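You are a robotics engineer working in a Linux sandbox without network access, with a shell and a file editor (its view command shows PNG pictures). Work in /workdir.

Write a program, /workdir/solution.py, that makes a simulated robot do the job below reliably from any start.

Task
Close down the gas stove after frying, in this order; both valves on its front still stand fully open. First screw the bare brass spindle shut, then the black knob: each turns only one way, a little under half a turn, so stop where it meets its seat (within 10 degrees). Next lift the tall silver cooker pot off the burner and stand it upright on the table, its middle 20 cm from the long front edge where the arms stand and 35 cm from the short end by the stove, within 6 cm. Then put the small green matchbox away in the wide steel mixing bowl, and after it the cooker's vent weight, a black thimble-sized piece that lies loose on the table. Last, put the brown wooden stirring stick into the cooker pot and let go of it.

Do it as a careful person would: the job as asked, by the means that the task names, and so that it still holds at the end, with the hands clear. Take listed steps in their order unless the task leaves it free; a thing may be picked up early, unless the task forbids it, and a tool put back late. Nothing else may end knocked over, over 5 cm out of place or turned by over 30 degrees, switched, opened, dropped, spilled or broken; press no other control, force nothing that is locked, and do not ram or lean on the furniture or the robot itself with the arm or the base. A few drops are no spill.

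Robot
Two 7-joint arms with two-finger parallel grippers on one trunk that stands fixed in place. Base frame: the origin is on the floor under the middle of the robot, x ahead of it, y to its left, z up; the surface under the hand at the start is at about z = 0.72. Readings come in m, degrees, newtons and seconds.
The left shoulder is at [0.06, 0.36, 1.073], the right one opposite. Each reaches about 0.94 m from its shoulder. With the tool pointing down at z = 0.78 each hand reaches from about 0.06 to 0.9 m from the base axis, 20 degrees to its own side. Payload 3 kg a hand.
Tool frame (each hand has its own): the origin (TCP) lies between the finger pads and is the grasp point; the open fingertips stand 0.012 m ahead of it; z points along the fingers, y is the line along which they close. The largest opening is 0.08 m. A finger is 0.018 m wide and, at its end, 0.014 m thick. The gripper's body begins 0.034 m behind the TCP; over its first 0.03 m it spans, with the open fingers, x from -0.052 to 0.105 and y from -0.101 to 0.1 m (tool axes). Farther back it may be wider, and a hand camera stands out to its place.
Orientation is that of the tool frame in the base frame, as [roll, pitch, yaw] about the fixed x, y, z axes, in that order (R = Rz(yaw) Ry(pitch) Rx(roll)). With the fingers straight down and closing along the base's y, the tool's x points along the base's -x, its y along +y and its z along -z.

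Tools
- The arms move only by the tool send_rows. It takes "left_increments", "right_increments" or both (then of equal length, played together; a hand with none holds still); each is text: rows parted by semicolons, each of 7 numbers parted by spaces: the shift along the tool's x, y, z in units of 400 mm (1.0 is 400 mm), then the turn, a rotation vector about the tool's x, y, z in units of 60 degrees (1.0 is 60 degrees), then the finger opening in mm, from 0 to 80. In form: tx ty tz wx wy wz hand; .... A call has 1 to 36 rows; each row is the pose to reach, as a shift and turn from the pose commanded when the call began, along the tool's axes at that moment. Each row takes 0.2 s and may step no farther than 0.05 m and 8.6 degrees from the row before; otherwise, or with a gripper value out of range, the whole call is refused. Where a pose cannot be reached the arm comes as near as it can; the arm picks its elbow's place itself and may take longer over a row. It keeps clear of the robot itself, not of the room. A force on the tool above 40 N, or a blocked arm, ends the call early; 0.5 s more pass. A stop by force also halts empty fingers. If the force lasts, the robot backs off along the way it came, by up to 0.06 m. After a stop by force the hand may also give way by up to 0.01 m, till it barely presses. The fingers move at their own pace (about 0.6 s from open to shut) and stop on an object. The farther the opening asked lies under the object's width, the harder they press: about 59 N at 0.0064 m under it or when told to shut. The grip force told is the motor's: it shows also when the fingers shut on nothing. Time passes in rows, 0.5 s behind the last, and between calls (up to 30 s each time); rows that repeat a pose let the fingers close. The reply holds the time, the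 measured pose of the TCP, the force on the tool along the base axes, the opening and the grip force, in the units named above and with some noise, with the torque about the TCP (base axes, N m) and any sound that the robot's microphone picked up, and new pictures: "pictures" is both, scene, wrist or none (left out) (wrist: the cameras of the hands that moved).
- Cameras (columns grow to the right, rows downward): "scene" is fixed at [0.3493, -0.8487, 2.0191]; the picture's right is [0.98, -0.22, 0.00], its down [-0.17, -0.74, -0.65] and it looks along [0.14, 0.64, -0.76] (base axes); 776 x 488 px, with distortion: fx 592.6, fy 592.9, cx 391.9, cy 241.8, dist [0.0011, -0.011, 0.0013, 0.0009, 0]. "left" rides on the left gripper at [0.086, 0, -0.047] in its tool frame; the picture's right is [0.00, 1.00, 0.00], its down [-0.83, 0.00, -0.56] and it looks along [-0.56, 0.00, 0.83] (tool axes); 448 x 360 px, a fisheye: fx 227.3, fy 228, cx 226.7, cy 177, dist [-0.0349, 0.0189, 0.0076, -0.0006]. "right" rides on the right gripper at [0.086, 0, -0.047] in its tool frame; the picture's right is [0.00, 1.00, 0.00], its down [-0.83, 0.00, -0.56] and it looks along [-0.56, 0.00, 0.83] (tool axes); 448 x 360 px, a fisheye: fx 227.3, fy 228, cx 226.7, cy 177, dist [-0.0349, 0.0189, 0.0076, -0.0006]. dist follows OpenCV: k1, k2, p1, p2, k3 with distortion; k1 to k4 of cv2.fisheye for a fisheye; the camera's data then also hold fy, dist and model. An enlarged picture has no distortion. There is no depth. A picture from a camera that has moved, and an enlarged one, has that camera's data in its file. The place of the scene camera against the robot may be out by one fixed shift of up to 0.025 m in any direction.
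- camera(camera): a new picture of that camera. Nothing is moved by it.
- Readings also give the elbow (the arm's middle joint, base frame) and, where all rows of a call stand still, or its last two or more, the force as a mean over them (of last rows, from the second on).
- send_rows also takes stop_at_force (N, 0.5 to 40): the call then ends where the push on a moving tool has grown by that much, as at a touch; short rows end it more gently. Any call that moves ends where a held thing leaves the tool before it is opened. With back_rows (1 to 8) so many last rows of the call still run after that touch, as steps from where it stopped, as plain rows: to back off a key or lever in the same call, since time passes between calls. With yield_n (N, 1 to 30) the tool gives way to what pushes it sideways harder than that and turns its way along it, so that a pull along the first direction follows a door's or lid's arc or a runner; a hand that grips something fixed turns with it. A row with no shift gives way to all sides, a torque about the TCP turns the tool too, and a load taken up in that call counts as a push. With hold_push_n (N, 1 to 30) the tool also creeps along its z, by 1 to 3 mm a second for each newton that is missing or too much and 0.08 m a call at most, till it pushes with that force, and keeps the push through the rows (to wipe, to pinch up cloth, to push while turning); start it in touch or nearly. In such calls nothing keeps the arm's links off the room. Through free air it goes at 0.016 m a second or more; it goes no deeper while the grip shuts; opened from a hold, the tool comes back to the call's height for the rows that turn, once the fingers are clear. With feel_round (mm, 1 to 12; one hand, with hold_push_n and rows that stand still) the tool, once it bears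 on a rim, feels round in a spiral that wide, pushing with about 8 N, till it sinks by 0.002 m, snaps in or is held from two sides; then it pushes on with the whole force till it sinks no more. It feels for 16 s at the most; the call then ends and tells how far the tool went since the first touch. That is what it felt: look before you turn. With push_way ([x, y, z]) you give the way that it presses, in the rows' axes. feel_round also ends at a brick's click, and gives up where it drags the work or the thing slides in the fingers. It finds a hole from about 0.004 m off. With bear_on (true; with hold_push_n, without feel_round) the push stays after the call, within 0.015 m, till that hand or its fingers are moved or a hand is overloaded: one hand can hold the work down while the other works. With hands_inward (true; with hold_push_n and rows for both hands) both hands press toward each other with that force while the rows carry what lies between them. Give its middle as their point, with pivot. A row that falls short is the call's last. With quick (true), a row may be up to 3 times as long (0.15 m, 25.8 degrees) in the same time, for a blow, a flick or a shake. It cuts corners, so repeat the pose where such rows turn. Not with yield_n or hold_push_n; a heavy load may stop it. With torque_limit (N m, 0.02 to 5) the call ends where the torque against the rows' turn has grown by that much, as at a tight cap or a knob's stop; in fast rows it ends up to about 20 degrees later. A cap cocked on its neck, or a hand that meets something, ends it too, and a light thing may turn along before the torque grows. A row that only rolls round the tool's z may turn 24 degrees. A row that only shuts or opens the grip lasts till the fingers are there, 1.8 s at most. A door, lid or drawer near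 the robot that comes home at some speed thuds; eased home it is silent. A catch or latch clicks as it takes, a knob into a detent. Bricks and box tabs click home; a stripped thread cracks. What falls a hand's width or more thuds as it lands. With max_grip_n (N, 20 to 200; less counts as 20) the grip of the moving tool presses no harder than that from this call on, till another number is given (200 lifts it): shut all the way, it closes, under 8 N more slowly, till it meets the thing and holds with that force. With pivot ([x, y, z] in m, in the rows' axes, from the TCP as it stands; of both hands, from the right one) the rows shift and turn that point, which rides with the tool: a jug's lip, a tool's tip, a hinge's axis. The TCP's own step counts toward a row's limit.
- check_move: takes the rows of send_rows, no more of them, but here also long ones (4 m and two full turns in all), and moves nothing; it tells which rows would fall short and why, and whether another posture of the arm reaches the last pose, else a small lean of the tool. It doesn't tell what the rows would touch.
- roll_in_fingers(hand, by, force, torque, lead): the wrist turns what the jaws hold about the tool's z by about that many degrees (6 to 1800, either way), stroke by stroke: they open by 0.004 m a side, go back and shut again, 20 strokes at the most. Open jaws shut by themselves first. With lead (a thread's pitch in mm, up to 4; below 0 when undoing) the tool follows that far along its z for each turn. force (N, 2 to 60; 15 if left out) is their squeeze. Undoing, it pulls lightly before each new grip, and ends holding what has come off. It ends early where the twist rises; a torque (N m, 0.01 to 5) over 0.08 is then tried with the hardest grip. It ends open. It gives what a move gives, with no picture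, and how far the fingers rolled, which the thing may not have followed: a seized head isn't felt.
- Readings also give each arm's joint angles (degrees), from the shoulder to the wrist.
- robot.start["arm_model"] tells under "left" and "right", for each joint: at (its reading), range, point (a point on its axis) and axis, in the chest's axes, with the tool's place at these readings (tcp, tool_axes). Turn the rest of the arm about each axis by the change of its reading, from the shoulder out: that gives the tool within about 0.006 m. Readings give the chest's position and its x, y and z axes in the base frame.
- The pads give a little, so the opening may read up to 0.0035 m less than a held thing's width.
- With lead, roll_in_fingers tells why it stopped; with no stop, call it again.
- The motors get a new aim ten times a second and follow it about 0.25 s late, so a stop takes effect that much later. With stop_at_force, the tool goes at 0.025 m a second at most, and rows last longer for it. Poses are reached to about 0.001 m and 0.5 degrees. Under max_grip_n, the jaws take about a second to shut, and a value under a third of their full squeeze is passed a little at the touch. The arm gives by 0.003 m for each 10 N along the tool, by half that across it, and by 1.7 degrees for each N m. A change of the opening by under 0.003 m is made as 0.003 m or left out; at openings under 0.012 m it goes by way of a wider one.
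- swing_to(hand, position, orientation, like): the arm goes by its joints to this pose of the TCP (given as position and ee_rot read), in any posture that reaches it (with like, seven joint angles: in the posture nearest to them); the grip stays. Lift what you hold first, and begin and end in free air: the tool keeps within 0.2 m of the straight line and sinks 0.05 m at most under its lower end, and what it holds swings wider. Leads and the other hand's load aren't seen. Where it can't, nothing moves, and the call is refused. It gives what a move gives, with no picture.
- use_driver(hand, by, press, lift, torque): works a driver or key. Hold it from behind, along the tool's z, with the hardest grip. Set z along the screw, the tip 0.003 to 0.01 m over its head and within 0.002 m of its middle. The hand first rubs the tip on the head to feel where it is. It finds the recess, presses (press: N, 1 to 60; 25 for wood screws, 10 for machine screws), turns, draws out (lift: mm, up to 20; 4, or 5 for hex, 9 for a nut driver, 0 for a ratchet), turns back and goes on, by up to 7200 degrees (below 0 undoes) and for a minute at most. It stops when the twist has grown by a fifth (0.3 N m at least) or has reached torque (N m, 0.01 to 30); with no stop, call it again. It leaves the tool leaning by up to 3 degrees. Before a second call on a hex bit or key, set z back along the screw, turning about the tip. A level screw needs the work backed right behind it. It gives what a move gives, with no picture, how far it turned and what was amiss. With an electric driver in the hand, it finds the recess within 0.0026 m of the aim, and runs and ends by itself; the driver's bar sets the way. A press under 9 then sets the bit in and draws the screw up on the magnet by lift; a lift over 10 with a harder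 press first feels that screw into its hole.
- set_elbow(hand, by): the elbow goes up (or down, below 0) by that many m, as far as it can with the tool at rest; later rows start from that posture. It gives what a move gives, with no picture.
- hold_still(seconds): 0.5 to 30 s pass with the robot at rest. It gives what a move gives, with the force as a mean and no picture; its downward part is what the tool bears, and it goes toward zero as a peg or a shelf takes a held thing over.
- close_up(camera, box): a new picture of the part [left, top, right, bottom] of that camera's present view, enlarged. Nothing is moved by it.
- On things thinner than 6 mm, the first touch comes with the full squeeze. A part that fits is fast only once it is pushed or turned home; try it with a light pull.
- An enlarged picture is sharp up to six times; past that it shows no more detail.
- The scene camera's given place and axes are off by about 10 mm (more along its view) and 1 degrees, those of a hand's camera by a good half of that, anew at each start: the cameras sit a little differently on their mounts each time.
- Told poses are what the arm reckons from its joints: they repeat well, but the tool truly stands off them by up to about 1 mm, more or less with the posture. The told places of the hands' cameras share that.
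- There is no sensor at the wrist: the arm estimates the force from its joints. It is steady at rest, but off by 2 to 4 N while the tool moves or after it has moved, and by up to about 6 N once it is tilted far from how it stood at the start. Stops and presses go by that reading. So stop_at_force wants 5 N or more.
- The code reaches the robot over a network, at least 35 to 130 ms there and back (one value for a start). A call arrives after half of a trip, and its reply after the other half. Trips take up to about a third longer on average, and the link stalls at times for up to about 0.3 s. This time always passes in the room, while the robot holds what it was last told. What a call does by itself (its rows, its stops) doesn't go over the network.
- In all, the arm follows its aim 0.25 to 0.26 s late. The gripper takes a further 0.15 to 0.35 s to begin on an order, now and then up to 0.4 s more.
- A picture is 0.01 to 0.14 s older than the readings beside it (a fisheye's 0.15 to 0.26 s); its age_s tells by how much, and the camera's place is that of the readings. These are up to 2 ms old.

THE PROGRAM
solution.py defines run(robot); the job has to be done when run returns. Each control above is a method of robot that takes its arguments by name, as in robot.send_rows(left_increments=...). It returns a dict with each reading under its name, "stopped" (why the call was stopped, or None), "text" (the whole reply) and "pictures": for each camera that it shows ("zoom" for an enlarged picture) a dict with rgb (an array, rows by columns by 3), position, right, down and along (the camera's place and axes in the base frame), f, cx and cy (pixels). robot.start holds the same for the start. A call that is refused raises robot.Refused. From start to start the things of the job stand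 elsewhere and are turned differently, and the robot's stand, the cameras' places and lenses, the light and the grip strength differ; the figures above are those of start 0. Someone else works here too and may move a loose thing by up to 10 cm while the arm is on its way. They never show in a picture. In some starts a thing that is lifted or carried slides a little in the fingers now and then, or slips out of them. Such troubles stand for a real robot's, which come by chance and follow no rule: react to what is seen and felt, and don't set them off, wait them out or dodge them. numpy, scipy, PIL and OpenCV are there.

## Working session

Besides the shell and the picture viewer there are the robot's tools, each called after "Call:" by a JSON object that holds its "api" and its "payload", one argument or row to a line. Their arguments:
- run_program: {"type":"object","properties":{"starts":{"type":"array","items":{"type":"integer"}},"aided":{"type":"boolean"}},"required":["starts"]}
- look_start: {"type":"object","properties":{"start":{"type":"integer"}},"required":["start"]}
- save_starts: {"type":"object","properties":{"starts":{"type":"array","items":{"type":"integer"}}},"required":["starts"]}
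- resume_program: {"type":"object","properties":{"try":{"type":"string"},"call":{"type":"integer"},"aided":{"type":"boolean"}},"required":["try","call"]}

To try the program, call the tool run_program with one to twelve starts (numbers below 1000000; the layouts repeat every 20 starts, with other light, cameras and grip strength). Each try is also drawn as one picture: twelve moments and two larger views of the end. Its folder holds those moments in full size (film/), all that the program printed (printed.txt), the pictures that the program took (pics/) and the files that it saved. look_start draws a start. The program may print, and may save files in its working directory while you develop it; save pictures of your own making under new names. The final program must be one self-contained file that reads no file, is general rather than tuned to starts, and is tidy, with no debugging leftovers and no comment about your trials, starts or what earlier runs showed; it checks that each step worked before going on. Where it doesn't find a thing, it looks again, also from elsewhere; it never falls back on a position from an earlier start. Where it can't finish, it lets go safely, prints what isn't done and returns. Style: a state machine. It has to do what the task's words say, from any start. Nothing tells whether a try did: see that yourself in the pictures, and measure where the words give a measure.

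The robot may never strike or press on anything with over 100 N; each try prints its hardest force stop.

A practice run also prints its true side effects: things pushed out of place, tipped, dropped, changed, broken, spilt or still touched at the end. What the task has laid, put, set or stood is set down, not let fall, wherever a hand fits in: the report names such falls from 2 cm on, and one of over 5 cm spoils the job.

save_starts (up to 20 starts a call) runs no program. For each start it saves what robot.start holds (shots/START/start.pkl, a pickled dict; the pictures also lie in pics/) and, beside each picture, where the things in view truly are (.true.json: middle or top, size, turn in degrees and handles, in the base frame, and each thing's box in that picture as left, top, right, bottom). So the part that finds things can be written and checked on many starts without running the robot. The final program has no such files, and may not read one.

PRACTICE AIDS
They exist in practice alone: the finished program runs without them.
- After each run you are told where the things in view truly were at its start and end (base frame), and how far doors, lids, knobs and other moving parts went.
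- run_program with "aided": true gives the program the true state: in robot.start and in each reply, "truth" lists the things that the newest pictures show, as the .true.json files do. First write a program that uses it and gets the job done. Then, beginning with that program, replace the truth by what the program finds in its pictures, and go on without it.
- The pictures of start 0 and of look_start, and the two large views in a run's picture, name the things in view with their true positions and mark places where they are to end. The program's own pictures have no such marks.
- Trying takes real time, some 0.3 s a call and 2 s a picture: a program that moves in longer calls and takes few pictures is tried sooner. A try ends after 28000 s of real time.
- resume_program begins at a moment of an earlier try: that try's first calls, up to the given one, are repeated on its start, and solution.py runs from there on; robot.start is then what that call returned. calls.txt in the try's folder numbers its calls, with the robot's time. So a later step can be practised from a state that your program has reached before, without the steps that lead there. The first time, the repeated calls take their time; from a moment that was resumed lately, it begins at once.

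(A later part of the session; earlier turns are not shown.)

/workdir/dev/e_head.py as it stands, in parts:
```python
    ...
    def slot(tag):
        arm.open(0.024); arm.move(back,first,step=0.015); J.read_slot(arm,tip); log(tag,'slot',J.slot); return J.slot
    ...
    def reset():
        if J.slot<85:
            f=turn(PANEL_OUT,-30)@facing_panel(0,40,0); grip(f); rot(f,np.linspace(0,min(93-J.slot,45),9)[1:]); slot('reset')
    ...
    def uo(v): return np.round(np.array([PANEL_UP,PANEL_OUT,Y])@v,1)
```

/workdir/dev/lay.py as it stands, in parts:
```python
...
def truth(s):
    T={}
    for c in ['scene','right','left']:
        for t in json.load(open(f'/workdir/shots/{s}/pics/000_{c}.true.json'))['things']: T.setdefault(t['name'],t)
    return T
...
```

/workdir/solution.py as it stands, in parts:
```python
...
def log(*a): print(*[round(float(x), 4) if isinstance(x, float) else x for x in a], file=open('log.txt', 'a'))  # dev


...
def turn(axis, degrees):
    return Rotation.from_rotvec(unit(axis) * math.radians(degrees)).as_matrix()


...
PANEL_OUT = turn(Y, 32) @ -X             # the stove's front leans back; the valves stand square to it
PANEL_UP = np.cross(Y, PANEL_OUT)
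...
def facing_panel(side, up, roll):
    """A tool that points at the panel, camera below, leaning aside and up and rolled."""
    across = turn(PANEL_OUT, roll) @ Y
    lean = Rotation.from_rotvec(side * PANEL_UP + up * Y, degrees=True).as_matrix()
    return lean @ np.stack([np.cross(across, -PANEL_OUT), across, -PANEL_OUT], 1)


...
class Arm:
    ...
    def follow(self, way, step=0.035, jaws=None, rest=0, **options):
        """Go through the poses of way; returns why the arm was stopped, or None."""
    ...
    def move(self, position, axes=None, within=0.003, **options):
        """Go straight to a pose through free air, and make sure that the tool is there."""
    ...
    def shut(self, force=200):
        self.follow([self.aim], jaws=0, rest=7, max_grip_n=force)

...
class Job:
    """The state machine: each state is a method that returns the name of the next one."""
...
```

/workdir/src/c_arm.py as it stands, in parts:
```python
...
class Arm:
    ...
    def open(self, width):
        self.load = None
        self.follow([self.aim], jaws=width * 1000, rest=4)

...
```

```bash
cd /workdir && cat src/e_job.py
```

```text
# ---------------------------------------------------------------- the job

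STEPS = {"spindle": "shut the brass spindle", "knob": "shut the black knob", "pot": "stand the pot on the table",
         "matchbox": "put the matchbox in the bowl", "weight": "put the vent weight in the bowl",
         "stick": "put the stick in the pot"}
GRIP_FORCES = {"matchbox": 20, "weight": 30, "stick": 30}
FINDERS = {"pot": find_pot, "bowl": find_bowl, "matchbox": find_matchbox, "stick": find_stick}
TRIES = 6


class Job:
    """The state machine: each state is a method that returns the name of the next one."""

    def __init__(self, robot):
        self.robot = robot
        self.left, self.right = self.arms = Arm(robot, "left"), Arm(robot, "right")
        self.kitchen = Kitchen()
        self.done = set()
        self.slot = None
        self.spindle_turned = 0.0
        self.last_strokes = 0
        self.looks = 0

    def run(self):
        state, setbacks = "calibrate", Counter()
        while state != "end":
            try:
                log('STATE', state)  # dev
                state = getattr(self, state)()
            except (Setback, self.robot.Refused) as trouble:
                print(f"{state}: {trouble}")
                log("SETBACK", state, trouble)  # dev
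                setbacks[state] += 1
                self.back_off()
                if setbacks[state] >= TRIES:
                    self.let_go()
                    break
        for step, words in STEPS.items():
            if step not in self.done:
                print("not done:", words)

    # -- the states

    def calibrate(self):
        """Learn how the hand cameras sit, from pictures of the fingers."""
        for arm in (self.right, self.left):
            self.park(arm)
            arm.open(WIDEST)
            position, axes = arm.pose
            view = arm.look()
            mount = fit_mount({finger: arm.enlarge(view, position + axes @ [0.003, finger * 0.05, 0], least=110)
                               for finger in (-1, 1)})
            if mount is None:
                arm.move(position, turn(Z, 15) @ axes)
                raise Setback(f"the {arm.side} fingers do not show clearly")
            arm.mount = mount
        return "survey"

    def survey(self):
        """Find the table's edges, the valves, the loose things and what else stands about."""
        kitchen, wide, front = self.kitchen, [], []
        shift = self.next_shift()
        for arm in (self.right, self.left):
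            self.use(arm)
            wide.append(arm.look_from(np.array([0.36, 0.22 * arm.sign, 1.22]) + shift, downward(0, 20)))
            front.append(arm.look_from(np.array([0.42, 0.12 * arm.sign, 1.12]) + shift, downward(0, -5)))
        kitchen.corner = find_table_corner(wide)
        pairs = find_valves(front)
        if kitchen.corner is None or not pairs:
            raise Setback("the table's corner or the valves are not seen")
        kitchen.valves = dict(zip(("spindle", "knob"), pairs[0]))
        kitchen.stove_front = np.mean(pairs[0], axis=0)[0] - 0.022
        log('corner', kitchen.corner, kitchen.valves)  # dev
        views = wide + front + self.search(SIZES.keys() | {"bowl"}, whole=True)
        kitchen.map_clutter(views)
        __import__('pickle').dump({**kitchen.__dict__, 'things': {k: tuple(v) for k, v in kitchen.things.items()}, 'vacated': 0, 'sights': [(e, p.points[:1, :1], p.grain, b) for e, p, b in kitchen.sights]}, open('kitchen.pkl', 'wb'))  # dev
        return "spindle"

    def spindle(self):
        """Turn the spindle in short strokes until its slot shows that it has met the seat."""
        arm = self.use(self.left)
        arm.open(0.024)
        tip = self.measure_valve(arm, "spindle", find_slot, SPINDLE_LENGTH).point
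        hold, upright = tip - PANEL_OUT * 0.003, facing_panel(0, 40, 0)
        first = turn(PANEL_OUT, 10) @ upright
        arm.travel(hold + PANEL_OUT * 0.03, first)
        idle = 0
        self.read_slot(arm, tip)
        while idle < (1 if self.spindle_turned > VALVE_TRAVEL - 6 else 3):
            stroke = np.clip(VALVE_TRAVEL + 8 - self.spindle_turned, 14, 40)
            if arm.feel_to(hold, force=10) > 0.004:
                raise Setback("the fingers do not get round the spindle")
            arm.shut()
            if arm.opening < 0.003:
                raise Setback("the fingers missed the spindle")
            arm.follow([(hold, turn(PANEL_OUT, -stroke * part) @ first) for part in np.linspace(0.125, 1, 8)])
            arm.open(0.024)
            arm.move(hold + PANEL_OUT * 0.03, first, step=0.015)
            idle = idle + 1 if self.read_slot(arm, tip) < 4 else 0
            log('spindle', stroke, self.spindle_turned)  # dev
        if self.spindle_turned < VALVE_TRAVEL - 15:
            raise Setback("the spindle does not turn any further")
        self.kitchen.valves["spindle"] = tip - PANEL_OUT * SPINDLE_LENGTH
        self.done.add("spindle")
        return "knob"

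    def knob(self):
        """Push the knob's fin round until it bears on the seat and its pointer stands up."""
        arm = self.use(self.right)
        arm.shut()
        for _ in range(5):
            mark = self.measure_valve(arm, "knob", find_pointer, FIN_TOP)
            angle = wrap(mark.angle - VALVE_TRAVEL / 2, 180) + VALVE_TRAVEL / 2
            pivot = mark.point - PANEL_OUT * FIN_TOP - dial(angle) * POINTER_RADIUS
            log('knob', angle, pivot)  # dev
            if abs(angle) < 5:
                self.kitchen.valves["knob"] = pivot
                self.done.add("knob")
                return "make_room"
            self.push_knob(arm, pivot, angle)
        raise Setback("the knob is not shut yet")

    def make_room(self):
        """Lay aside what is in the pot's way, or what the pot would hem in."""
        kitchen = self.kitchen
        self.search({"bowl", "stick"})
        spot, room = pot_spot(kitchen, ("stick", "weight"))
        if room < 0.003:
            raise Setback("there is no room for the pot")
        for name in ("stick", "weight"):
            later = {**kitchen.things, "pot": Thing(spot, 0.0)}
            thing = kitchen.things[name]
            ways = grasps(kitchen, self.arms, name, thing, things=later)
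            blocks = side_gap(name, thing, spot) < POT_RADIUS + 0.02
            hemmed = apart(thing.centre, spot) < 0.3 and (not ways or ways[0][0] > 1.5)
            log('room', name, blocks, hemmed, ways and ways[0][0])  # dev
            if self.holder(name) or blocks or hemmed:
                arm = self.holder(name) or self.take(name, anywhere=True)
                self.lay_aside(arm, later, [arm])
        return "pot"

    def pot(self):
        """Carry the pot by its rim to its place, and set it down by feel."""
        arm = self.use(self.left)
        if not arm.holds:
            self.take_pot(arm)
        spot, _ = pot_spot(self.kitchen, ())
        axes = arm.aim[1]
        goal = spot - axes @ arm.load.points[0]
        arm.move(at_height(goal, max(arm.aim[0][2], goal[2] + 0.04)), step=0.02)
        arm.move(goal + Z * 0.03, step=0.015)
        arm.feel_to(goal + Z * 0.006, force=12)
        while arm.force[2] < -3.5 and arm.holds:
            if arm.aim[0][2] < goal[2] - 0.02:
                raise Setback("the pot does not come down on the table")
            arm.follow([(arm.aim[0] - Z * 0.0012, axes)], rest=1)
            log('pot down', arm.aim[0][2] - goal[2], arm.force)  # dev
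        if not arm.holds:
            raise Setback("the pot has left the fingers")
        arm.open(0.05)
        arm.move(goal + Z * 0.14, step=0.02)
        pot = self.look_at_pot(arm, spot)
        if pot is None or apart(pot.centre, spot) > 0.015:
            raise Setback("the pot does not stand at its place")
        self.done.add("pot")
        return "matchbox"

    def matchbox(self):
        self.put_in_bowl("matchbox")
        return "weight"

    def weight(self):
        self.put_in_bowl("weight")
        return "stick"

    def stick(self):
        """Stand the stick's far end on the pot's floor before letting go of the near one."""
        arm = self.holder("stick") or self.take("stick")
        self.lower_into(arm, "pot", places_in_pot)
        return "review"

    def review(self):
        for arm in self.arms:
            self.park(arm)
        return "end"

    # -- looking

    def next_shift(self):
        """A change of the viewpoint, another one each time."""
        self.looks += 1
        return level(self.looks * 137) * 0.04 * (self.looks > 1)

    def search(self, names, whole=False):
        """Look over the table from several places until all these things are found; returns the views."""
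        kitchen, missing, views = self.kitchen, set(names), []
        x = kitchen.stove_front - 0.05
        tours = {self.left: [(0.36, 0.22, 20), (x, kitchen.corner[1] - 0.1, 8), (x, kitchen.corner[1] - 0.35, 8)],
                 self.right: [(0.36, -0.25, 20), (x, kitchen.corner[1] - 0.55, 8), (x, kitchen.corner[1] - 0.8, 8)]}
        shift = self.next_shift()
        for arm in self.arms:
            for x, y, pitch in tours[arm]:
                if not missing and not whole:
                    return views
                if arm.holds:
                    continue
                views.append(self.use(arm).look_from(np.array([x, y, 1.2]) + shift, downward(0, pitch)))
                middle = np.array([kitchen.corner[0] + 0.22, y, TABLE_Z])
                for name in sorted(missing):
                    if self.spot(arm, views[-1], name, middle, (0.27, 0.42)):
                        missing.remove(name)
        if missing:
            raise Setback(f"not found: {', '.join(sorted(missing))}")
        return views

    def spot(self, arm, view, name, near, reach):
        """Look for a thing in a view, and note where it is; returns it, or None."""
        kitchen = self.kitchen
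        if name == "weight":
            spots = [point for point, _ in dark_spots(view, near, reach) if kitchen.may_lie(name, point)]
            found = (weight for point in spots[:6] for weight in self.weights_at(arm, view, point))
        else:
            found = FINDERS[name](view, near, reach)
        thing = next((thing for thing in found if kitchen.may_lie(name, thing.centre)), None)
        log('spot', arm.side, name, thing and (thing.centre, round(thing.heading)), {'weight': getattr(find_weight, 'score', 0), 'bowl': getattr(find_rim, 'score', 0), 'pot': getattr(find_rim, 'score', 0)}.get(name, ''))  # dev
        if thing is not None:
            kitchen.things[name] = thing
        return thing

    def weights_at(self, arm, view, point, reach=0.015):
        return find_weight(arm.enlarge(view, point + block(*[(-reach - 0.01, reach + 0.01)] * 3, 1)), point, reach)

    def lies_in(self, arm, view, name, vessel):
        """Whether a view from above shows a thing inside a vessel."""
        centre = self.kitchen.things[vessel].centre
        if name == "stick":
            found = [bar for bar, length in brown_bars(view, centre - Z * 0.08, 0.12) if length > 0.08]
        elif name == "matchbox":
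            found = find_matchbox(view, centre, 0.05)
        else:
            found = self.weights_at(arm, view, at_height(centre, BOWL_FLOOR), 0.045)
        found = [thing for thing in found if apart(thing.centre, centre) < VESSELS[vessel].floor]
        log('lies_in', name, [(t.centre - centre, round(t.heading)) for t in found])  # dev
        if found and name == "matchbox":
            self.kitchen.box_in_bowl = found[0]
        return bool(found)

    def measure_valve(self, arm, name, finder, height):
        """The mark on a valve, seen from two sides."""
        foot, origins, marks = self.kitchen.valves[name], [], []
        near, shift = foot + PANEL_OUT * (height - 0.008), self.next_shift() / 3
        for side in (1, -1):
            place = foot + turn(Y, 8) @ PANEL_OUT * 0.21 + Y * 0.06 * side * arm.sign + shift
            view = arm.enlarge(arm.look_from(place, facing_panel(0, 38, 0)), near + block(*[(-0.02, 0.02)] * 3, 1))
            origins.append(view.position)
            marks.append(finder(view, near, 0.025))
        if None in marks:
            raise Setback(f"the {name} is not seen")
        point, miss = triangulate(origins, [mark.point - origin for mark, origin in zip(marks, origins)])
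        log('valve', name, point, miss, [mark.angle for mark in marks])  # dev
        if miss > 0.002 or abs((point - foot) @ PANEL_OUT - height) > 0.025:
            raise Setback(f"the two views of the {name} disagree")
        return Mark(point, marks[0].angle + wrap(marks[1].angle - marks[0].angle, 180) / 2)

    def read_slot(self, arm, tip):
        """How far the spindle has turned since its slot was last read."""
        view = arm.look()
        mark = find_slot(arm.enlarge(view, tip), tip, 0.006)
        if mark is None:
            raise Setback("the spindle's slot is not seen")
        moved = 0.0 if self.slot is None else wrap(self.slot - mark.angle - 45, 180) + 45
        self.slot = mark.angle
        self.spindle_turned += moved
        return moved

    def look_at_pot(self, arm, near):
        """The pot, seen from over its near side; it stands on the burner or on the table."""
        view = arm.look_from(near + [-0.17, 0, 0.24], downward(0, 0))
        pot = next(iter(find_pot(view, near, 0.14)), None)
        log('pot', pot, find_rim.score)  # dev
        if pot is not None:
            self.kitchen.things["pot"] = pot
        return pot

    # -- handling

    def park(self, arm):
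        place = np.array([0.24, 0.66 * arm.sign, 1.18])
        if apart(arm.aim[0], place) > 0.01:
            arm.travel(place, DOWN, step=0.045)

    def use(self, arm):
        """Get the other arm out of this one's way."""
        self.park(self.right if arm is self.left else self.left)
        return arm

    def holder(self, name):
        return next((arm for arm in self.arms if arm.holds == name), None)

    def push_knob(self, arm, pivot, angle):
        """One stroke on the knob's fin; the arm's give tells how hard the knob resists."""
        stroke, end = (0, 53) if angle > 75 else (1, 0)
        position, axes = push_pose(pivot, stroke, angle, lead=-0.005)
        arm.travel(position - axes[:, 2] * 0.06, axes)
        arm.move(position - axes[:, 2] * 0.025)
        if arm.feel_to(position, force=10) > 0.004:
            raise Setback("the fingers do not get behind the knob's fin")
        most = min(0.012 + 0.002 * self.last_strokes, 0.018)
        self.last_strokes += stroke
        lead, aimed, idle = 0.005, angle, 0
        for _ in range(16):
            start, aimed = min(angle, aimed), max(angle - 15, end)
            if arm.follow([push_pose(pivot, stroke, part, lead) for part in np.linspace(start, aimed, 4)[1:]], step=0.004):
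                break
            before = angle
            angle = min(np.arange(aimed - 20, aimed + 45),
                        key=lambda part: abs((arm.pose[0] - push_pose(pivot, stroke, part)[0]) @ dial(part + 90)))
            give = (arm.pose[0] - arm.aim[0]) @ dial(angle + 90)
            idle = idle + 1 if before - angle < 2 else 0
            log('  push', aimed, angle, round(give * 1000, 1), round(np.linalg.norm(arm.force)), 'lead', lead, 'oab', np.array([PANEL_OUT, dial(angle), dial(angle + 90)]) @ (arm.pose[0] - arm.aim[0]) * 1000, np.array([PANEL_OUT, dial(angle), dial(angle + 90)]) @ arm.force)  # dev
            if idle >= (1 if angle < -3 else 4) or stroke == 0 and angle < end + 5:
                break
            lead = np.clip(give + 0.002 * (aimed == 0), 0.003, most)
        position, axes = push_pose(pivot, stroke, angle, lead=-0.004)
        arm.follow([(position, axes), (position - axes[:, 2] * 0.06, axes)], step=0.01)

    def take_pot(self, arm):
        """Grip the pot's rim on the near side and lift it clear."""
        kitchen = self.kitchen
        near = at_height(kitchen.valves["spindle"] + X * 0.15, TABLE_Z + BURNER_HEIGHT + POT_HEIGHT)
        pot = self.look_at_pot(arm, kitchen.things["pot"].centre if "pot" in kitchen.things else near)
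        if pot is None:
            kitchen.things.pop("pot", None)
            raise Setback("the pot is not seen")
        axes = downward(-90)
        hold = pot.centre - X * (POT_MOUTH + 0.002) - Z * 0.024
        arm.travel(hold + Z * 0.06, axes, jaws=50)
        if arm.feel_to(hold, force=10) > 0.004:
            raise Setback("the fingers do not get over the pot's rim")
        arm.shut()
        arm.load = Load("pot", np.array([axes.T @ (pot.centre - hold)]), 0.004)
        if not arm.holds:
            raise Setback("the fingers missed the pot's rim")
        arm.move(hold + Z * 0.06, step=0.006, within=0.008)
        log('pot up', arm.force, arm.opening)  # dev

    def take(self, name, anywhere=False, arms=None):
        """Pick a small thing up from the table, having seen it again from just above; returns the arm."""
        kitchen, grasp = self.kitchen, None

        def hover(grasp):
            return lookout(thing.centre, grasp.axes, 0.27) if name == "stick" else (grasp.position + Z * 0.14, grasp.axes)

        def way_of(grasp):
            return grasp.arm.way_to(*hover(grasp)) + [(grasp.position + Z * lift, grasp.axes) for lift in (0.14, 0)]

        for _ in range(5):
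            thing = kitchen.things[name]
            ways = grasps(kitchen, arms or self.arms, name, thing, anywhere)
            if ways:
                self.use(ways[0][1].arm)
            grasp = first_reached(lambda grasp: grasp.arm, ways, way_of)
            if grasp is None:
                self.search({name, "bowl"})
                raise Setback(f"no hand gets at the {name}")
            log('grasp', name, grasp.arm.side, grasp.position, [(round(c, 2), g.arm.side[0], g is grasp) for c, g in ways[:3]], round(heading(-grasp.axes[:, 0])), round(math.degrees(math.asin(grasp.axes[2, 0]))))  # dev
            arm = self.use(grasp.arm)
            arm.travel(*hover(grasp), jaws=grasp.opening * 1000)
            seen = self.spot(arm, arm.look(), name, thing.centre, 0.12)
            if seen is None:
                self.search({name})
            elif apart(seen.centre, thing.centre) < 0.012 and abs(wrap(seen.heading - thing.heading, 180)) < 8:
                break
        else:
            raise Setback(f"the {name} is not seen from close by")
        swing = turn(Z, wrap(seen.heading - thing.heading, 180))
        position, axes = seen.centre + swing @ (grasp.position - thing.centre), swing @ grasp.axes
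        arm.move(position + Z * 0.14, axes)
        if arm.feel_to(position + Z * 0.045, force=12) > 0.005:
            raise Setback(f"something is in the way above the {name}")
        arm.look()  # dev
        short = arm.feel_to(position, force=9)
        log('down', short, arm.force)  # dev
        if short > 0.005:
            raise Setback(f"the fingers do not get down to the {name}")
        if name == "stick":
            arm.touch_down()
        arm.shut(GRIP_FORCES[name])
        position, axes = arm.pose
        arm.load = Load(name, (thing_points(name, seen) - position) @ axes, grasp.width)
        log('shut', arm.opening, grasp.width, arm.force)  # dev
        if abs(arm.opening - grasp.width) > 0.007:
            arm.open(grasp.opening)
            raise Setback(f"the fingers missed the {name}")
        arm.move(arm.aim[0] + Z * 0.04, step=0.008)
        arm.look()  # dev
        return arm

    def round_pot(self, start, end):
        """Points that lead round the pot, so that nothing can fall into it on the way."""
        pot = self.kitchen.things.get("pot")
        line = np.linspace(start, end, 30)
        if pot is None or radius_from(pot.centre, line).min() > POT_RADIUS + 0.02:
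            return []
        first, last = (heading(point - pot.centre) for point in (start, end))
        return [pot.centre + level(angle) * (POT_RADIUS + 0.04) for angle in np.linspace(first, last, 6)[1:-1]]

    def lower_into(self, arm, vessel, places):
        """Bring the held thing over a vessel, see that again, lower the thing into it, let go and look."""
        kitchen, name = self.kitchen, arm.holds
        height, over, near = (0.24, 0.2, 0.13) if vessel == "pot" else (0.18, 0.1, 0.05)

        def hover(pose, higher=0.0):
            return lookout(kitchen.things[vessel].centre, downward(heading(pose[1][:, 1]) - 90), height + higher)

        def way_of(pose):
            return arm.way_to(*hover(pose)) + [(pose[0] + Z * over, pose[1]), pose]

        for _ in range(4):
            known = kitchen.things[vessel]
            ranked = places(kitchen, arm)
            pose = first_reached(lambda pose: arm, ranked, way_of)
            if pose is None:
                raise Setback(f"the {arm.side} hand does not get into the {vessel}")
            position, axes = pose
            log('place', name, position, [round(c, 2) for c, p in ranked if p is pose], round(heading(-axes[:, 0])), round(math.degrees(math.asin(axes[2, 0]))))  # dev
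            arm.travel(*hover(pose), self.round_pot(arm.aim[0], position) if vessel == "bowl" else (), step=0.025, within=0.008)
            seen = self.spot(arm, arm.look(), vessel, known.centre, 0.12)
            if seen is None:
                arm.follow([hover(pose, 0.14)])
                if not self.spot(arm, arm.look(), vessel, known.centre, 0.2):
                    raise Setback(f"the {vessel} is not seen")
            elif apart(seen.centre, known.centre) < 0.012:
                break
        else:
            raise Setback(f"the {vessel} does not stay where it is")
        position = position + seen.centre - known.centre
        arm.move(position + Z * over, axes, step=0.02)
        arm.move(position + Z * near, step=0.02)
        short = arm.feel_to(position, force=9)
        log('lowered', short, arm.force, arm.opening)  # dev
        if not arm.holds or short > 0.015:
            raise Setback(f"the {name} does not go down into the {vessel}")
        arm.open(arm.opening + RELEASE)
        arm.follow([(position + Z * over, axes), hover(pose)], step=0.015)
        if not self.lies_in(arm, arm.look(), name, vessel):
            log('NOT SEEN IN', name)  # dev
            print(f"the {name} is not seen in the {vessel}")
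        del kitchen.things[name]
        self.done.add(name)

    def put_in_bowl(self, name):
        arm = self.holder(name) or self.take(name, arms=[self.left] if name == "matchbox" else None)
        self.lower_into(arm, "bowl", places_in_bowl)

    def lay_aside(self, arm, things, reachers):
        """Lay the held thing on a free part of the table."""
        kitchen, name = self.kitchen, arm.holds
        pose = first_reached(lambda pose: arm, free_places(kitchen, arm, things, reachers), lambda pose: arm.way_to(*pose))
        if pose is None:
            raise Setback(f"there is no free place for the {name}")
        position, axes = pose
        log('aside', name, position, round(heading(-axes[:, 0])))  # dev
        arm.travel(position + Z * 0.03, axes, step=0.025)
        arm.feel_to(position, force=9)
        if not arm.holds:
            raise Setback(f"the {name} has left the fingers")
        kitchen.things[name], _, _ = outline(position + arm.load.points @ axes.T)
        arm.open(arm.opening + RELEASE)
        arm.move(position + Z * 0.2, step=0.025)
        if not self.spot(arm, arm.look(), name, kitchen.things[name].centre, 0.12):
            self.search({name})

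    # -- when something has gone wrong

    def back_off(self):
        """Free the hands from whatever they touch and raise them; a load stays in its hand."""
        for arm in self.arms:
            position, axes = arm.pose
            arm.aim = position, axes
            if position[2] > 1.1:
                continue
            if not arm.holds and arm.jaws == 0 and arm.opening > 0.002:
                arm.open(arm.opening + 0.016)
            away = Z if arm.holds else -axes[:, 2]
            arm.follow([(position + away * 0.04, axes), (position + away * 0.04 + Z * 0.05, axes)], step=0.01)

    def let_go(self):
        """Set down whatever a hand still holds, and get the hands clear."""
        for arm in self.arms:
            try:
                if arm.holds in SIZES:
                    self.lay_aside(arm, self.kitchen.things, [arm])
                self.park(arm)
            except (Setback, self.robot.Refused) as trouble:
                print(trouble)


def run(robot):
    Job(robot).run()
```

```bash
cd /workdir && cat dev/ed.py dev/lg.sh dev/rv.py dev/e_head.py; cat /tmp/body.py; ls; ls runs | tail -30
```

```text
def sub(p,a,b,n=1):
    p='/workdir/src/'+[f for f in __import__('os').listdir('/workdir/src') if f.startswith(p)][0]
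    s=open(p).read(); assert a in s,(p,a); open(p,'w').write(s.replace(a,b) if n==0 else s.replace(a,b,n))
def between(p,a,b,new):
    p='/workdir/src/'+[f for f in __import__('os').listdir('/workdir/src') if f.startswith(p)][0]
    s=open(p).read(); i=s.index(a); j=s.index(b,i+1) if b else len(s); open(p,'w').write(s[:i]+new+s[j:])
#!/bin/sh
# lg.sh run [from-pattern] [lines]
sed -n "/${2:-STATE make_room}/,\$p" /workdir/runs/$1/log.txt | sed 's/stopped in row \([0-9]*\) ([a-z]* hand): the force on the tool changed by as much as was asked[^[]*/touch row \1 /; s/Thing(centre=array//; s/array//; s/(the readings are[^[]*//' | head -${3:-70} | cut -c1-190
exec(''.join(open(f).read() for f in sorted(__import__('glob').glob('/workdir/src/[a-d]*.py'))))
import glob,json,os,pickle,sys
exec('def montage'+open('/workdir/dev/ds.py').read().split('def montage')[1].split('def mounts')[0])
def raw(f):
    j=json.load(open(f[:-4]+'.json')); j['rgb']=cv2.imread(f)[:,:,::-1].copy(); return j
class Run:
    def __init__(s,d):
        s.d=d if '/' in d else glob.glob(f'/workdir/runs/{d}')[0]; s.f={}; s.hand={}; h=None
        for f in sorted(glob.glob(s.d+'/pics/*.png'),key=lambda f:int(os.path.basename(f).split('_')[0])):
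            n,c=os.path.basename(f)[:-4].split('_'); n=int(n)
            if n==0: continue
            h=c if c!='zoom' else h; s.f[n]=f; s.hand[n]=h
        s.mount={}
        for h in('left','right'):
            z=[n for n in s.f if s.hand[n]==h and 'zoom' in s.f[n]][:2]
            s.mount[h]=fit_mount({k:View(raw(s.f[n])) for k,n in zip((-1,1),z)})
    def __getitem__(s,n): return View(raw(s.f[n]),s.mount[s.hand[n]])
    def wide(s): return [n for n in s.f if 'zoom' not in s.f[n]]
def hull(K):
    eye,plan,bare=K.sights[0]; H=np.zeros(bare.shape)
    for z in np.arange(0.722,0.86,0.004):
        P=plan.points.reshape(-1,3).copy(); P[:,2]=z; occ=np.ones(len(P),bool)
        for eye,pl,b in K.sights:
            behind = eye + (P - eye) * ((eye[2] - TABLE_Z) / (eye[2] - P[:, 2:]))
            r,c=np.clip(np.round((behind - pl.points[0, 0])[:, :2] / pl.grain).astype(int),0,np.subtract(b.shape,1)).T; occ&=~b[r,c]
        H[occ.reshape(H.shape)]=z-0.72
    return cv2.applyColorMap((H/0.14*255).astype(np.uint8),cv2.COLORMAP_TURBO)[::-1,::-1,::-1]
def kitchen(run):
    from types import SimpleNamespace as NS
    d=pickle.load(open(glob.glob(f'/workdir/runs/{run}')[0]+'/kitchen.pkl','rb')); K=Kitchen(); K.__dict__.update(d)
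    K.things={k:Thing(*v) for k,v in d['things'].items()}; K.vacated=list(K.things.items()); K.sights=[(e,NS(points=p,grain=g),b) for e,p,g,b in d['sights']]; return K
def fake_arms():
    from types import SimpleNamespace as NS
    st=pickle.load(open('/workdir/shots/0/start.pkl','rb')); return [Arm(NS(start=st),s) for s in('left','right')]
def yp(axes): return round(heading(-axes[:,0])),round(math.degrees(math.asin(axes[2,0])))


def run(robot):
    J=Job.__new__(Job); J.robot=robot; arm=Arm(robot,'left'); arm.mount=np.array([ 0.0036, -0.0044, -0.0007, -0.008 , -0.0004, -0.0072]); J.slot=None; J.spindle_turned=0
    tip=np.array([0.6521,0.2721,0.8005]); arm.jaws=24
    send=robot.send_rows
    class R:
        Refused=robot.Refused
        def __getattr__(s,k): return getattr(robot,k)
        def send_rows(s,**kw):
            r=send(**kw); t=r['text']
            if any(w in t.lower() for w in('sound','click','heard','thud')): log('   SOUND',[l for l in t.split('\n') if any(w in l.lower() for w in('sound','click','heard','thud'))])
            return r
    arm.robot=R()
    back=tip+PANEL_OUT*0.027; hold=tip-PANEL_OUT*0.003
    first=turn(PANEL_OUT,10)@facing_panel(0,40,0)
    def slot(tag):
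        arm.open(0.024); arm.move(back,first,step=0.015); J.read_slot(arm,tip); log(tag,'slot',J.slot); return J.slot
    def st(tag): log('   ',tag,arm.opening,arm.readings['gripper_force'],arm.force,np.array(arm.readings['torque']))
    def grip(f,shut=True,force=200):
        arm.move(back,f); arm.feel_to(hold,force=10)
        if shut: arm.shut(force); st('shut')
    def rot(f,angles,off=np.zeros(3),**kw):
        poses=[(hold+turn(PANEL_OUT,a)@off,turn(PANEL_OUT,a)@f) for a in angles]
        r=arm.robot.send_rows(**arm._rows(poses),**kw); arm.take(r); arm.aim=arm.pose if r['stopped'] else poses[-1]; st('rot %s %s'%(angles[-1],r['stopped']))
    def reset():
        if J.slot<85:
            f=turn(PANEL_OUT,-30)@facing_panel(0,40,0); grip(f); rot(f,np.linspace(0,min(93-J.slot,45),9)[1:]); slot('reset')
    def truth():
        r=robot.camera(camera='scene')
        return [t['now'] for t in r['truth'] if 'spindle' in t['name']] if isinstance(r.get('truth'),list) else [t['now'] for t in r['truth']['things'] if 'spindle' in t['name']]
    def truthw():
        for c in('left','scene','right'):
            r=robot.camera(camera=c); T=r['truth'] if isinstance(r.get('truth'),list) else r['truth']['things']
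            v=[t['now'] for t in T if 'spindle' in t['name']]
            if v: return v
        return [999]
    def steps(f,angles):
        for a in angles:
            arm.follow([(hold,turn(PANEL_OUT,a)@f)],rest=1); log('  at',a,truthw(),arm.opening,arm.force,np.dot(arm.readings['torque'],PANEL_OUT))
    def go(poses,**kw):
        for i in range(0,len(poses),36):
            r=arm.robot.send_rows(**arm._rows(poses[i:i+36]),**kw); arm.take(r); arm.aim=arm.pose if r['stopped'] else poses[i:i+36][-1]
            if r['stopped']: log('   stopped',r['stopped']); break
    def uo(v): return np.round(np.array([PANEL_UP,PANEL_OUT,Y])@v,1)
    def touch(f,local):
        p=tip-f@local
        arm.follow([(p+PANEL_OUT*0.005,f)],step=0.006,rest=1); F0=arm.force; d=-0.002
        while (arm.force-F0)@PANEL_OUT<7 and d<0.012:
            d+=0.0015; arm.follow([(p-PANEL_OUT*d,f)],rest=1)
        q=arm.pose; t=q[1].T@(tip-q[0])*1000; arm.follow([(p+PANEL_OUT*0.005,f)],step=0.006)
        return np.round(t,1), round((p-q[0])@PANEL_OUT*1000,1)
    arm.move(back,first); arm.shut()
    for tilt in(40,30):
        f=facing_panel(0,tilt,0); mid=np.array([-0.006,0.009,0.010]); up=f.T@PANEL_UP; arm.move(tip-f@mid+PANEL_OUT*0.02,f)
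        for du in range(-5,5): log(tilt,'du',du,*touch(f,mid+up*du/1000))
        for dy in range(-6,9): log(tilt,'dy',dy,*touch(f,mid+Y*dy/1000))
        log(arm.readings['joint angles'])
    arm.move(back,first)
__pycache__
build.sh
dev
mont.py
pics
runs
shots
solution.py
src
start0
summ.py
v
027_start18
028_start18
029_start18
030_start18
031_start0
031_start100
031_start101
031_start102
031_start103
031_start104
031_start105
031_start106
031_start17
031_start18
032_start18
033_start18
034_start18
035_start18
036_start18
037_start18
038_start18
039_start18
040_start18
041_start18
042_start18
043_start18
044_start18
045_start18
046_start18
047_start18
```

```bash
cd /workdir
cat > /tmp/body.py <<'E'
    def sp(angle,out,point,tilt=40):
        axes=turn(PANEL_OUT,angle)@facing_panel(0,tilt,0)
        return tip+PANEL_OUT*out-axes@point, axes
    def press(du,dy=0,PRESS=37.5):
        up=facing_panel(0,40,0).T@PANEL_UP
        edge=np.array([-0.008,0.0095+dy/1000,0.0108])+up*du/1000
        arm.shut(); arm.move(*sp(10,0.005,edge),step=0.015); F0=arm.force
        angle,push=10,np.zeros(3); out=[]
        for _ in range(24):
            p,a=sp(angle,0,edge)
            s=arm.follow([(p+push,a)],step=0.002,rest=1)
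            q=arm.pose; out.append((angle,*uo(arm.force),*uo((q[0]+q[1]@edge-tip)*1000)))
            if s or np.linalg.norm(push)>0.02 or angle<-7: break
            lack=PRESS*PANEL_OUT-arm.force
            push=push-lack/8000
            if lack@PANEL_OUT<2: angle-=3
        log('du',du,'F0',uo(F0),'n',len(out),'push',uo(push*1000),s,arm.readings['joint angles'])
        for o in (out if du==0 else [out[1],out[-6],out[-1]]): log('     ',o)
        arm.follow([(p,a),sp(angle,0.01,edge)],step=0.005)
    arm.move(back,first); slot('start')
    for du in (0,-1.5,1.5,-3,3):
        press(du); slot('after'); reset()
E
cat src/*.py dev/e_head.py /tmp/body.py > solution.py
```

```text
(no output)
```

Call:
{"api": "resume_program", "payload": {
  "try": "022_start18",
  "call": 76
}}

```text
start 18: the program ran to its end; ended at 276 s after 154 calls; force stops 0; side effects: none; picture: runs/048_start18/film.png
truly, at the start (base frame, m): brass gas spindle middle [0.661, 0.272, 0.795], turned to 160.0 degrees (shut 0.0, open 160.0); black gas knob middle [0.661, -0.092, 0.795], turned to 160.0 degrees (shut 0.0, open 160.0); pressure cooker pot middle [0.833, 0.253, 0.913], turned -90.0 degrees; cooking table top [0.535, -0.316, 0.72], turned -90.0 degrees; matchbox middle [0.572, 0.228, 0.727], turned -42.0 degrees; steel mixing bowl middle [0.28, -0.371, 0.751], turned 90.0 degrees; cooker vent weight middle [0.469, -0.473, 0.729], turned 102.0 degrees; wooden stirring stick middle [0.452, 0.157, 0.724], turned -94.0 degrees; power key middle [0.694, -0.147, 0.898], slid to -0.0 (shut 0.0, open 0.002); plus key middle [0.703, -0.107, 0.9], slid to -0.0 (shut 0.0, open 0.002); blue jar lid middle [0.598, -0.189, 0.838], turned -90.0 degrees; minus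 key middle [0.709, -0.017, 0.9], slid to -0.0 (shut 0.0, open 0.002); egg middle [0.823, -0.102, 0.927], turned 169.0 degrees; egg middle [0.83, -0.048, 0.927], turned 22.0 degrees; turmeric jar middle [0.598, -0.189, 0.781], turned -90.0 degrees
truly, at the end (base frame, m): brass gas spindle middle [0.662, 0.272, 0.795], turned to 89.9 degrees (shut 0.0, open 160.0); black gas knob middle [0.661, -0.092, 0.795], turned to 160.0 degrees (shut 0.0, open 160.0); pressure cooker pot middle [0.833, 0.253, 0.913], turned -90.0 degrees; cooking table top [0.535, -0.316, 0.72], turned -90.0 degrees; matchbox middle [0.572, 0.228, 0.727], turned -42.0 degrees; steel mixing bowl middle [0.28, -0.371, 0.751], turned 90.0 degrees; cooker vent weight middle [0.469, -0.473, 0.729], turned 102.0 degrees; wooden stirring stick middle [0.452, 0.157, 0.724], turned -94.0 degrees; spent match middle [0.706, 0.221, 0.826], turned 47.0 degrees; bunched plastic bag middle [0.598, 0.32, 0.734]; eggshell piece middle [0.623, 0.248, 0.722], turned -130.0 degrees; onion peel middle [0.609, 0.309, 0.722], turned -70.0 degrees; dry peel flake middle [0.646, 0.23, 0.721], turned -100.0 degrees; spent match middle [0.733, 0.262, 0.826], turned 16.0 degrees; onion peel middle [0.583, 0.312, 0.722], turned 0.0 degrees; eggshell piece middle [0.628, 0.212, 0.722], turned -70.0 degrees
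truly, parts that move: brass gas spindle turns from 0 (shut) to 160 (open) degrees: 160 at the start, 68 to 160 on the way, 89.9 at the end; black gas knob turns from 0 (shut) to 160 (open) degrees: 160 at the start, 160 to 160 on the way, 160 at the end; power key slides from 0 (shut) to 2 (open) mm: -0 at the start, -0 to -0 on the way, -0 at the end; plus key slides from 0 (shut) to 2 (open) mm: -0 at the start, -0 to -0 on the way, -0 at the end; minus key slides from 0 (shut) to 2 (open) mm: -0 at the start, -0 to -0 on the way, -0 at the end; matchbox tray slides from 0 (shut) to 36 (open) mm: 0 at the start, 0 to 0 on the way, 0 at the end
```

```bash
cd /workdir && cat runs/048_start18/log.txt | sed 's/np.float64//g' | cut -c1-200
```

```text
start slot 91
du 0 F0 [1.3 1.4 0.3] n 18 push [ -0.1 -13.8   1.2] None [33.7, 32.7, -21.0, 127.8, 11.1, 5.8, 1.1]
      (10, -0.1, 6.8, 0.6, -0.4, 0.5, 0.7)
      (10, -0.6, 13.6, 1.3, -0.4, -0.2, 0.8)
      (10, -1.5, 21.6, 0.4, -0.4, -1.5, 0.7)
      (10, -0.8, 25.6, -0.4, -0.4, -1.8, 0.7)
      (10, -0.3, 28.9, 2.0, -0.2, -2.0, 1.0)
      (10, -1.1, 31.6, 1.8, -0.1, -2.3, 1.0)
      (10, -0.4, 35.2, 1.1, -0.2, -2.7, 0.9)
      (10, -0.4, 35.2, 1.2, -0.2, -2.7, 0.9)
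      (10, -0.5, 35.1, 1.3, -0.2, -2.8, 0.9)
      (10, -0.1, 35.3, -0.4, -0.1, -2.8, 0.8)
      (10, 0.0, 35.3, -0.5, -0.1, -2.8, 0.8)
      (10, -0.3, 36.2, 1.2, -0.1, -2.9, 0.9)
      (7, 0.2, 35.9, -0.3, -0.1, -2.9, 0.8)
      (4, 2.6, 37.4, -0.3, -0.1, -3.3, 1.0)
      (1, -0.4, 38.9, 0.7, -0.0, -3.5, 1.0)
      (-2, 2.5, 36.8, -0.6, 0.1, -3.2, 0.8)
      (-5, 0.2, 37.5, 0.2, 0.2, -3.2, 0.9)
      (-8, 2.0, 37.7, -1.4, 0.4, -3.3, 0.8)
after slot 75
    shut 0.0069 51.5 [-1.1 -0.4  3.4] [-0.41  0.28 -0.04]
    rot 18.0 None 0.0069 51.1 [-2.4 -2.2  2.8] [ 0.13 -0.15  0.05]
reset slot 84
du -1.5 F0 [-0.7  1.7 -0.3] n 17 push [ -0.6 -13.6   1.3] None [33.7, 32.6, -21.1, 127.8, 10.6, 5.8, 1.6]
      (10, -0.1, 14.7, -0.4, -0.6, -0.5, 0.8)
      (4, -0.0, 35.5, -1.3, -0.5, -3.1, 1.0)
      (-8, 2.1, 36.0, -0.1, -0.2, -3.1, 1.0)
after slot 68
    shut 0.0069 50.6 [-2.  -2.1  3.2] [-0.07  0.1   0.04]
    rot 25.0 None 0.0069 51.4 [-0.8 -1.2  1.1] [ 0.11  0.03 -0.06]
reset slot 90
du 1.5 F0 [-0.1  3.1  0.6] n 24 push [ -4.1 -20.3  -0.8] None [23.0, 32.9, -10.2, 126.8, 20.2, 3.4, -3.8]
      (10, -0.2, 14.1, -0.9, -0.1, -0.4, 0.5)
      (4, -1.7, 35.0, -0.5, -4.8, -8.0, -0.1)
      (1, -1.2, 31.6, 0.2, -4.8, -11.5, 0.2)
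after slot 90
du -3 F0 [ 1.3  2.1 -0.3] n 18 push [  0.2 -14.2   1.1] None [35.6, 32.8, -22.6, 127.6, 12.9, 6.1, 0.2]
      (10, 0.3, 13.9, 0.8, -0.1, -0.7, 0.4)
      (1, 0.7, 35.0, 1.6, 0.2, -2.9, 0.9)
      (-8, 3.5, 37.4, -0.6, 1.6, -3.0, 1.2)
after slot 90
du 3 F0 [1.5 0.4 0.5] n 21 push [ -3.2 -20.    0.7] None [18.2, 32.3, -5.6, 127.2, 21.2, 2.9, -4.3]
      (10, -1.3, 11.5, -0.9, 0.1, -1.1, 1.2)
      (7, -1.7, 37.0, -0.5, -3.5, -8.8, 0.6)
      (4, -1.9, 35.5, -0.3, -4.7, -9.8, 0.7)
after slot 90
```

```bash
cd /workdir && cat dev/lay.py; python3 - <<'E'
exec(open('dev/lay.py').read().split("if __name__")[0])
for s in range(20):
    T=truth(s); 
    if s==0: print(type(T), list(T)[:30] if isinstance(T,dict) else T[:2])
E
ls runs/022_start0/ runs/022_start0/pics | head -100 | tr '\n' ' '
```

```text
import json,numpy as np,cv2
def truth(s):
    T={}
    for c in ['scene','right','left']:
        for t in json.load(open(f'/workdir/shots/{s}/pics/000_{c}.true.json'))['things']: T.setdefault(t['name'],t)
    return T
if __name__=='__main__':
  ims=[]
  for s in range(20):
    T=truth(s); off=np.array(T['cooking table']['top'][:2])-[0.535,-0.316]
    im=np.full((260,440,3),255,np.uint8); S=400
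    px=lambda p:(int((0.5-p[1])*S),int((0.72-p[0])*S))
    cv2.rectangle(im,px((0.183,0.423)),px((0.887,-1)),(0,0,0),1); cv2.line(im,px((0.66,0.42)),px((0.66,-0.2)),(0,0,0),2)
    cv2.circle(im,px((0.383,0.073)),int(0.11*S),(0,160,0),1); cv2.circle(im,px((0.598,-0.189)),int(0.042*S),(200,100,0),-1)
    cv2.circle(im,px((0.572,0.228)),10,(0,200,0),-1); cv2.circle(im,px((0.598,0.32)),20,(200,100,255),-1)
    for p in [(0.529,-0.141),(0.568,-0.108),(0.572,-0.068),(0.615,-0.088),(0.617,-0.129),(0.618,-0.048),(0.642,0.025)]: cv2.circle(im,px(p),8,(150,150,150),1)
    c=lambda n:np.array(T[n]['centre'][:2])-off
    cv2.circle(im,px(c('steel mixing bowl')),int(0.073*S),(100,100,100),2); cv2.circle(im,px(c('cooker vent weight')),4,(0,0,0),-1)
    y=np.radians(T['wooden stirring stick']['yaw']); d=np.array([np.cos(y),np.sin(y)])*0.1; k=c('wooden stirring stick')
    cv2.line(im,px(k-d),px(k+d),(30,90,180),8); cv2.circle(im,px(k+d),3,(0,0,255),-1)
    cv2.putText(im,f'{s} {off.round(2)}',(5,250),0,0.5,(0,0,0)); ims.append(im)
  cv2.imwrite('v/m.png',np.vstack([np.hstack(ims[i:i+4]) for i in range(0,20,4)]))
<class 'dict'> ['black gas knob', 'pressure cooker pot', 'cooking table', 'matchbox', 'steel mixing bowl', 'cooker vent weight', 'wooden stirring stick', 'plus key', 'power key', 'minus key', 'blue jar lid', 'egg']
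runs/022_start0/: calls.txt film film.png kitchen.pkl log.txt pics printed.txt solution.py  runs/022_start0/pics: 000_left.json 000_left.png 000_right.json 000_right.png 000_scene.json 000_scene.png 004_right.json 004_right.png 005_zoom.json 005_zoom.png 006_zoom.json 006_zoom.png 010_left.json 010_left.png 011_zoom.json 011_zoom.png 012_zoom.json 012_zoom.png 014_right.json 014_right.png 017_right.json 017_right.png 021_left.json 021_left.png 023_left.json 023_left.png 025_left.json 025_left.png 026_zoom.json 026_zoom.png 027_zoom.json 027_zoom.png 029_zoom.json 029_zoom.png 030_zoom.json 030_zoom.png 031_zoom.json 031_zoom.png 032_zoom.json 032_zoom.png 034_left.json 034_left.png 035_zoom.json 035_zoom.png 036_zoom.json 036_zoom.png 037_zoom.json 037_zoom.png 038_zoom.json 038_zoom.png 039_zoom.json 039_zoom.png 040_zoom.json 040_zoom.png 043_left.json 043_left.png 044_zoom.json 044_zoom.png 045_zoom.json 045_zoom.png 046_zoom.json 046_zoom.png 047_zoom.json 047_zoom.png 048_zoom.json 048_zoom.png 049_zoom.json 049_zoom.png 053_right.json 053_right.png 054_zoom.json 054_zoom.png 055_zoom.json 055_zoom.png 056_zoom.json 056_zoom.png 057_zoom.json 057_zoom.png 058_zoom.json 058_zoom.png 059_zoom.json 059_zoom.png 062_right.json 062_right.png 063_zoom.json 063_zoom.png 064_zoom.json 064_zoom.png 065_zoom.json 
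```

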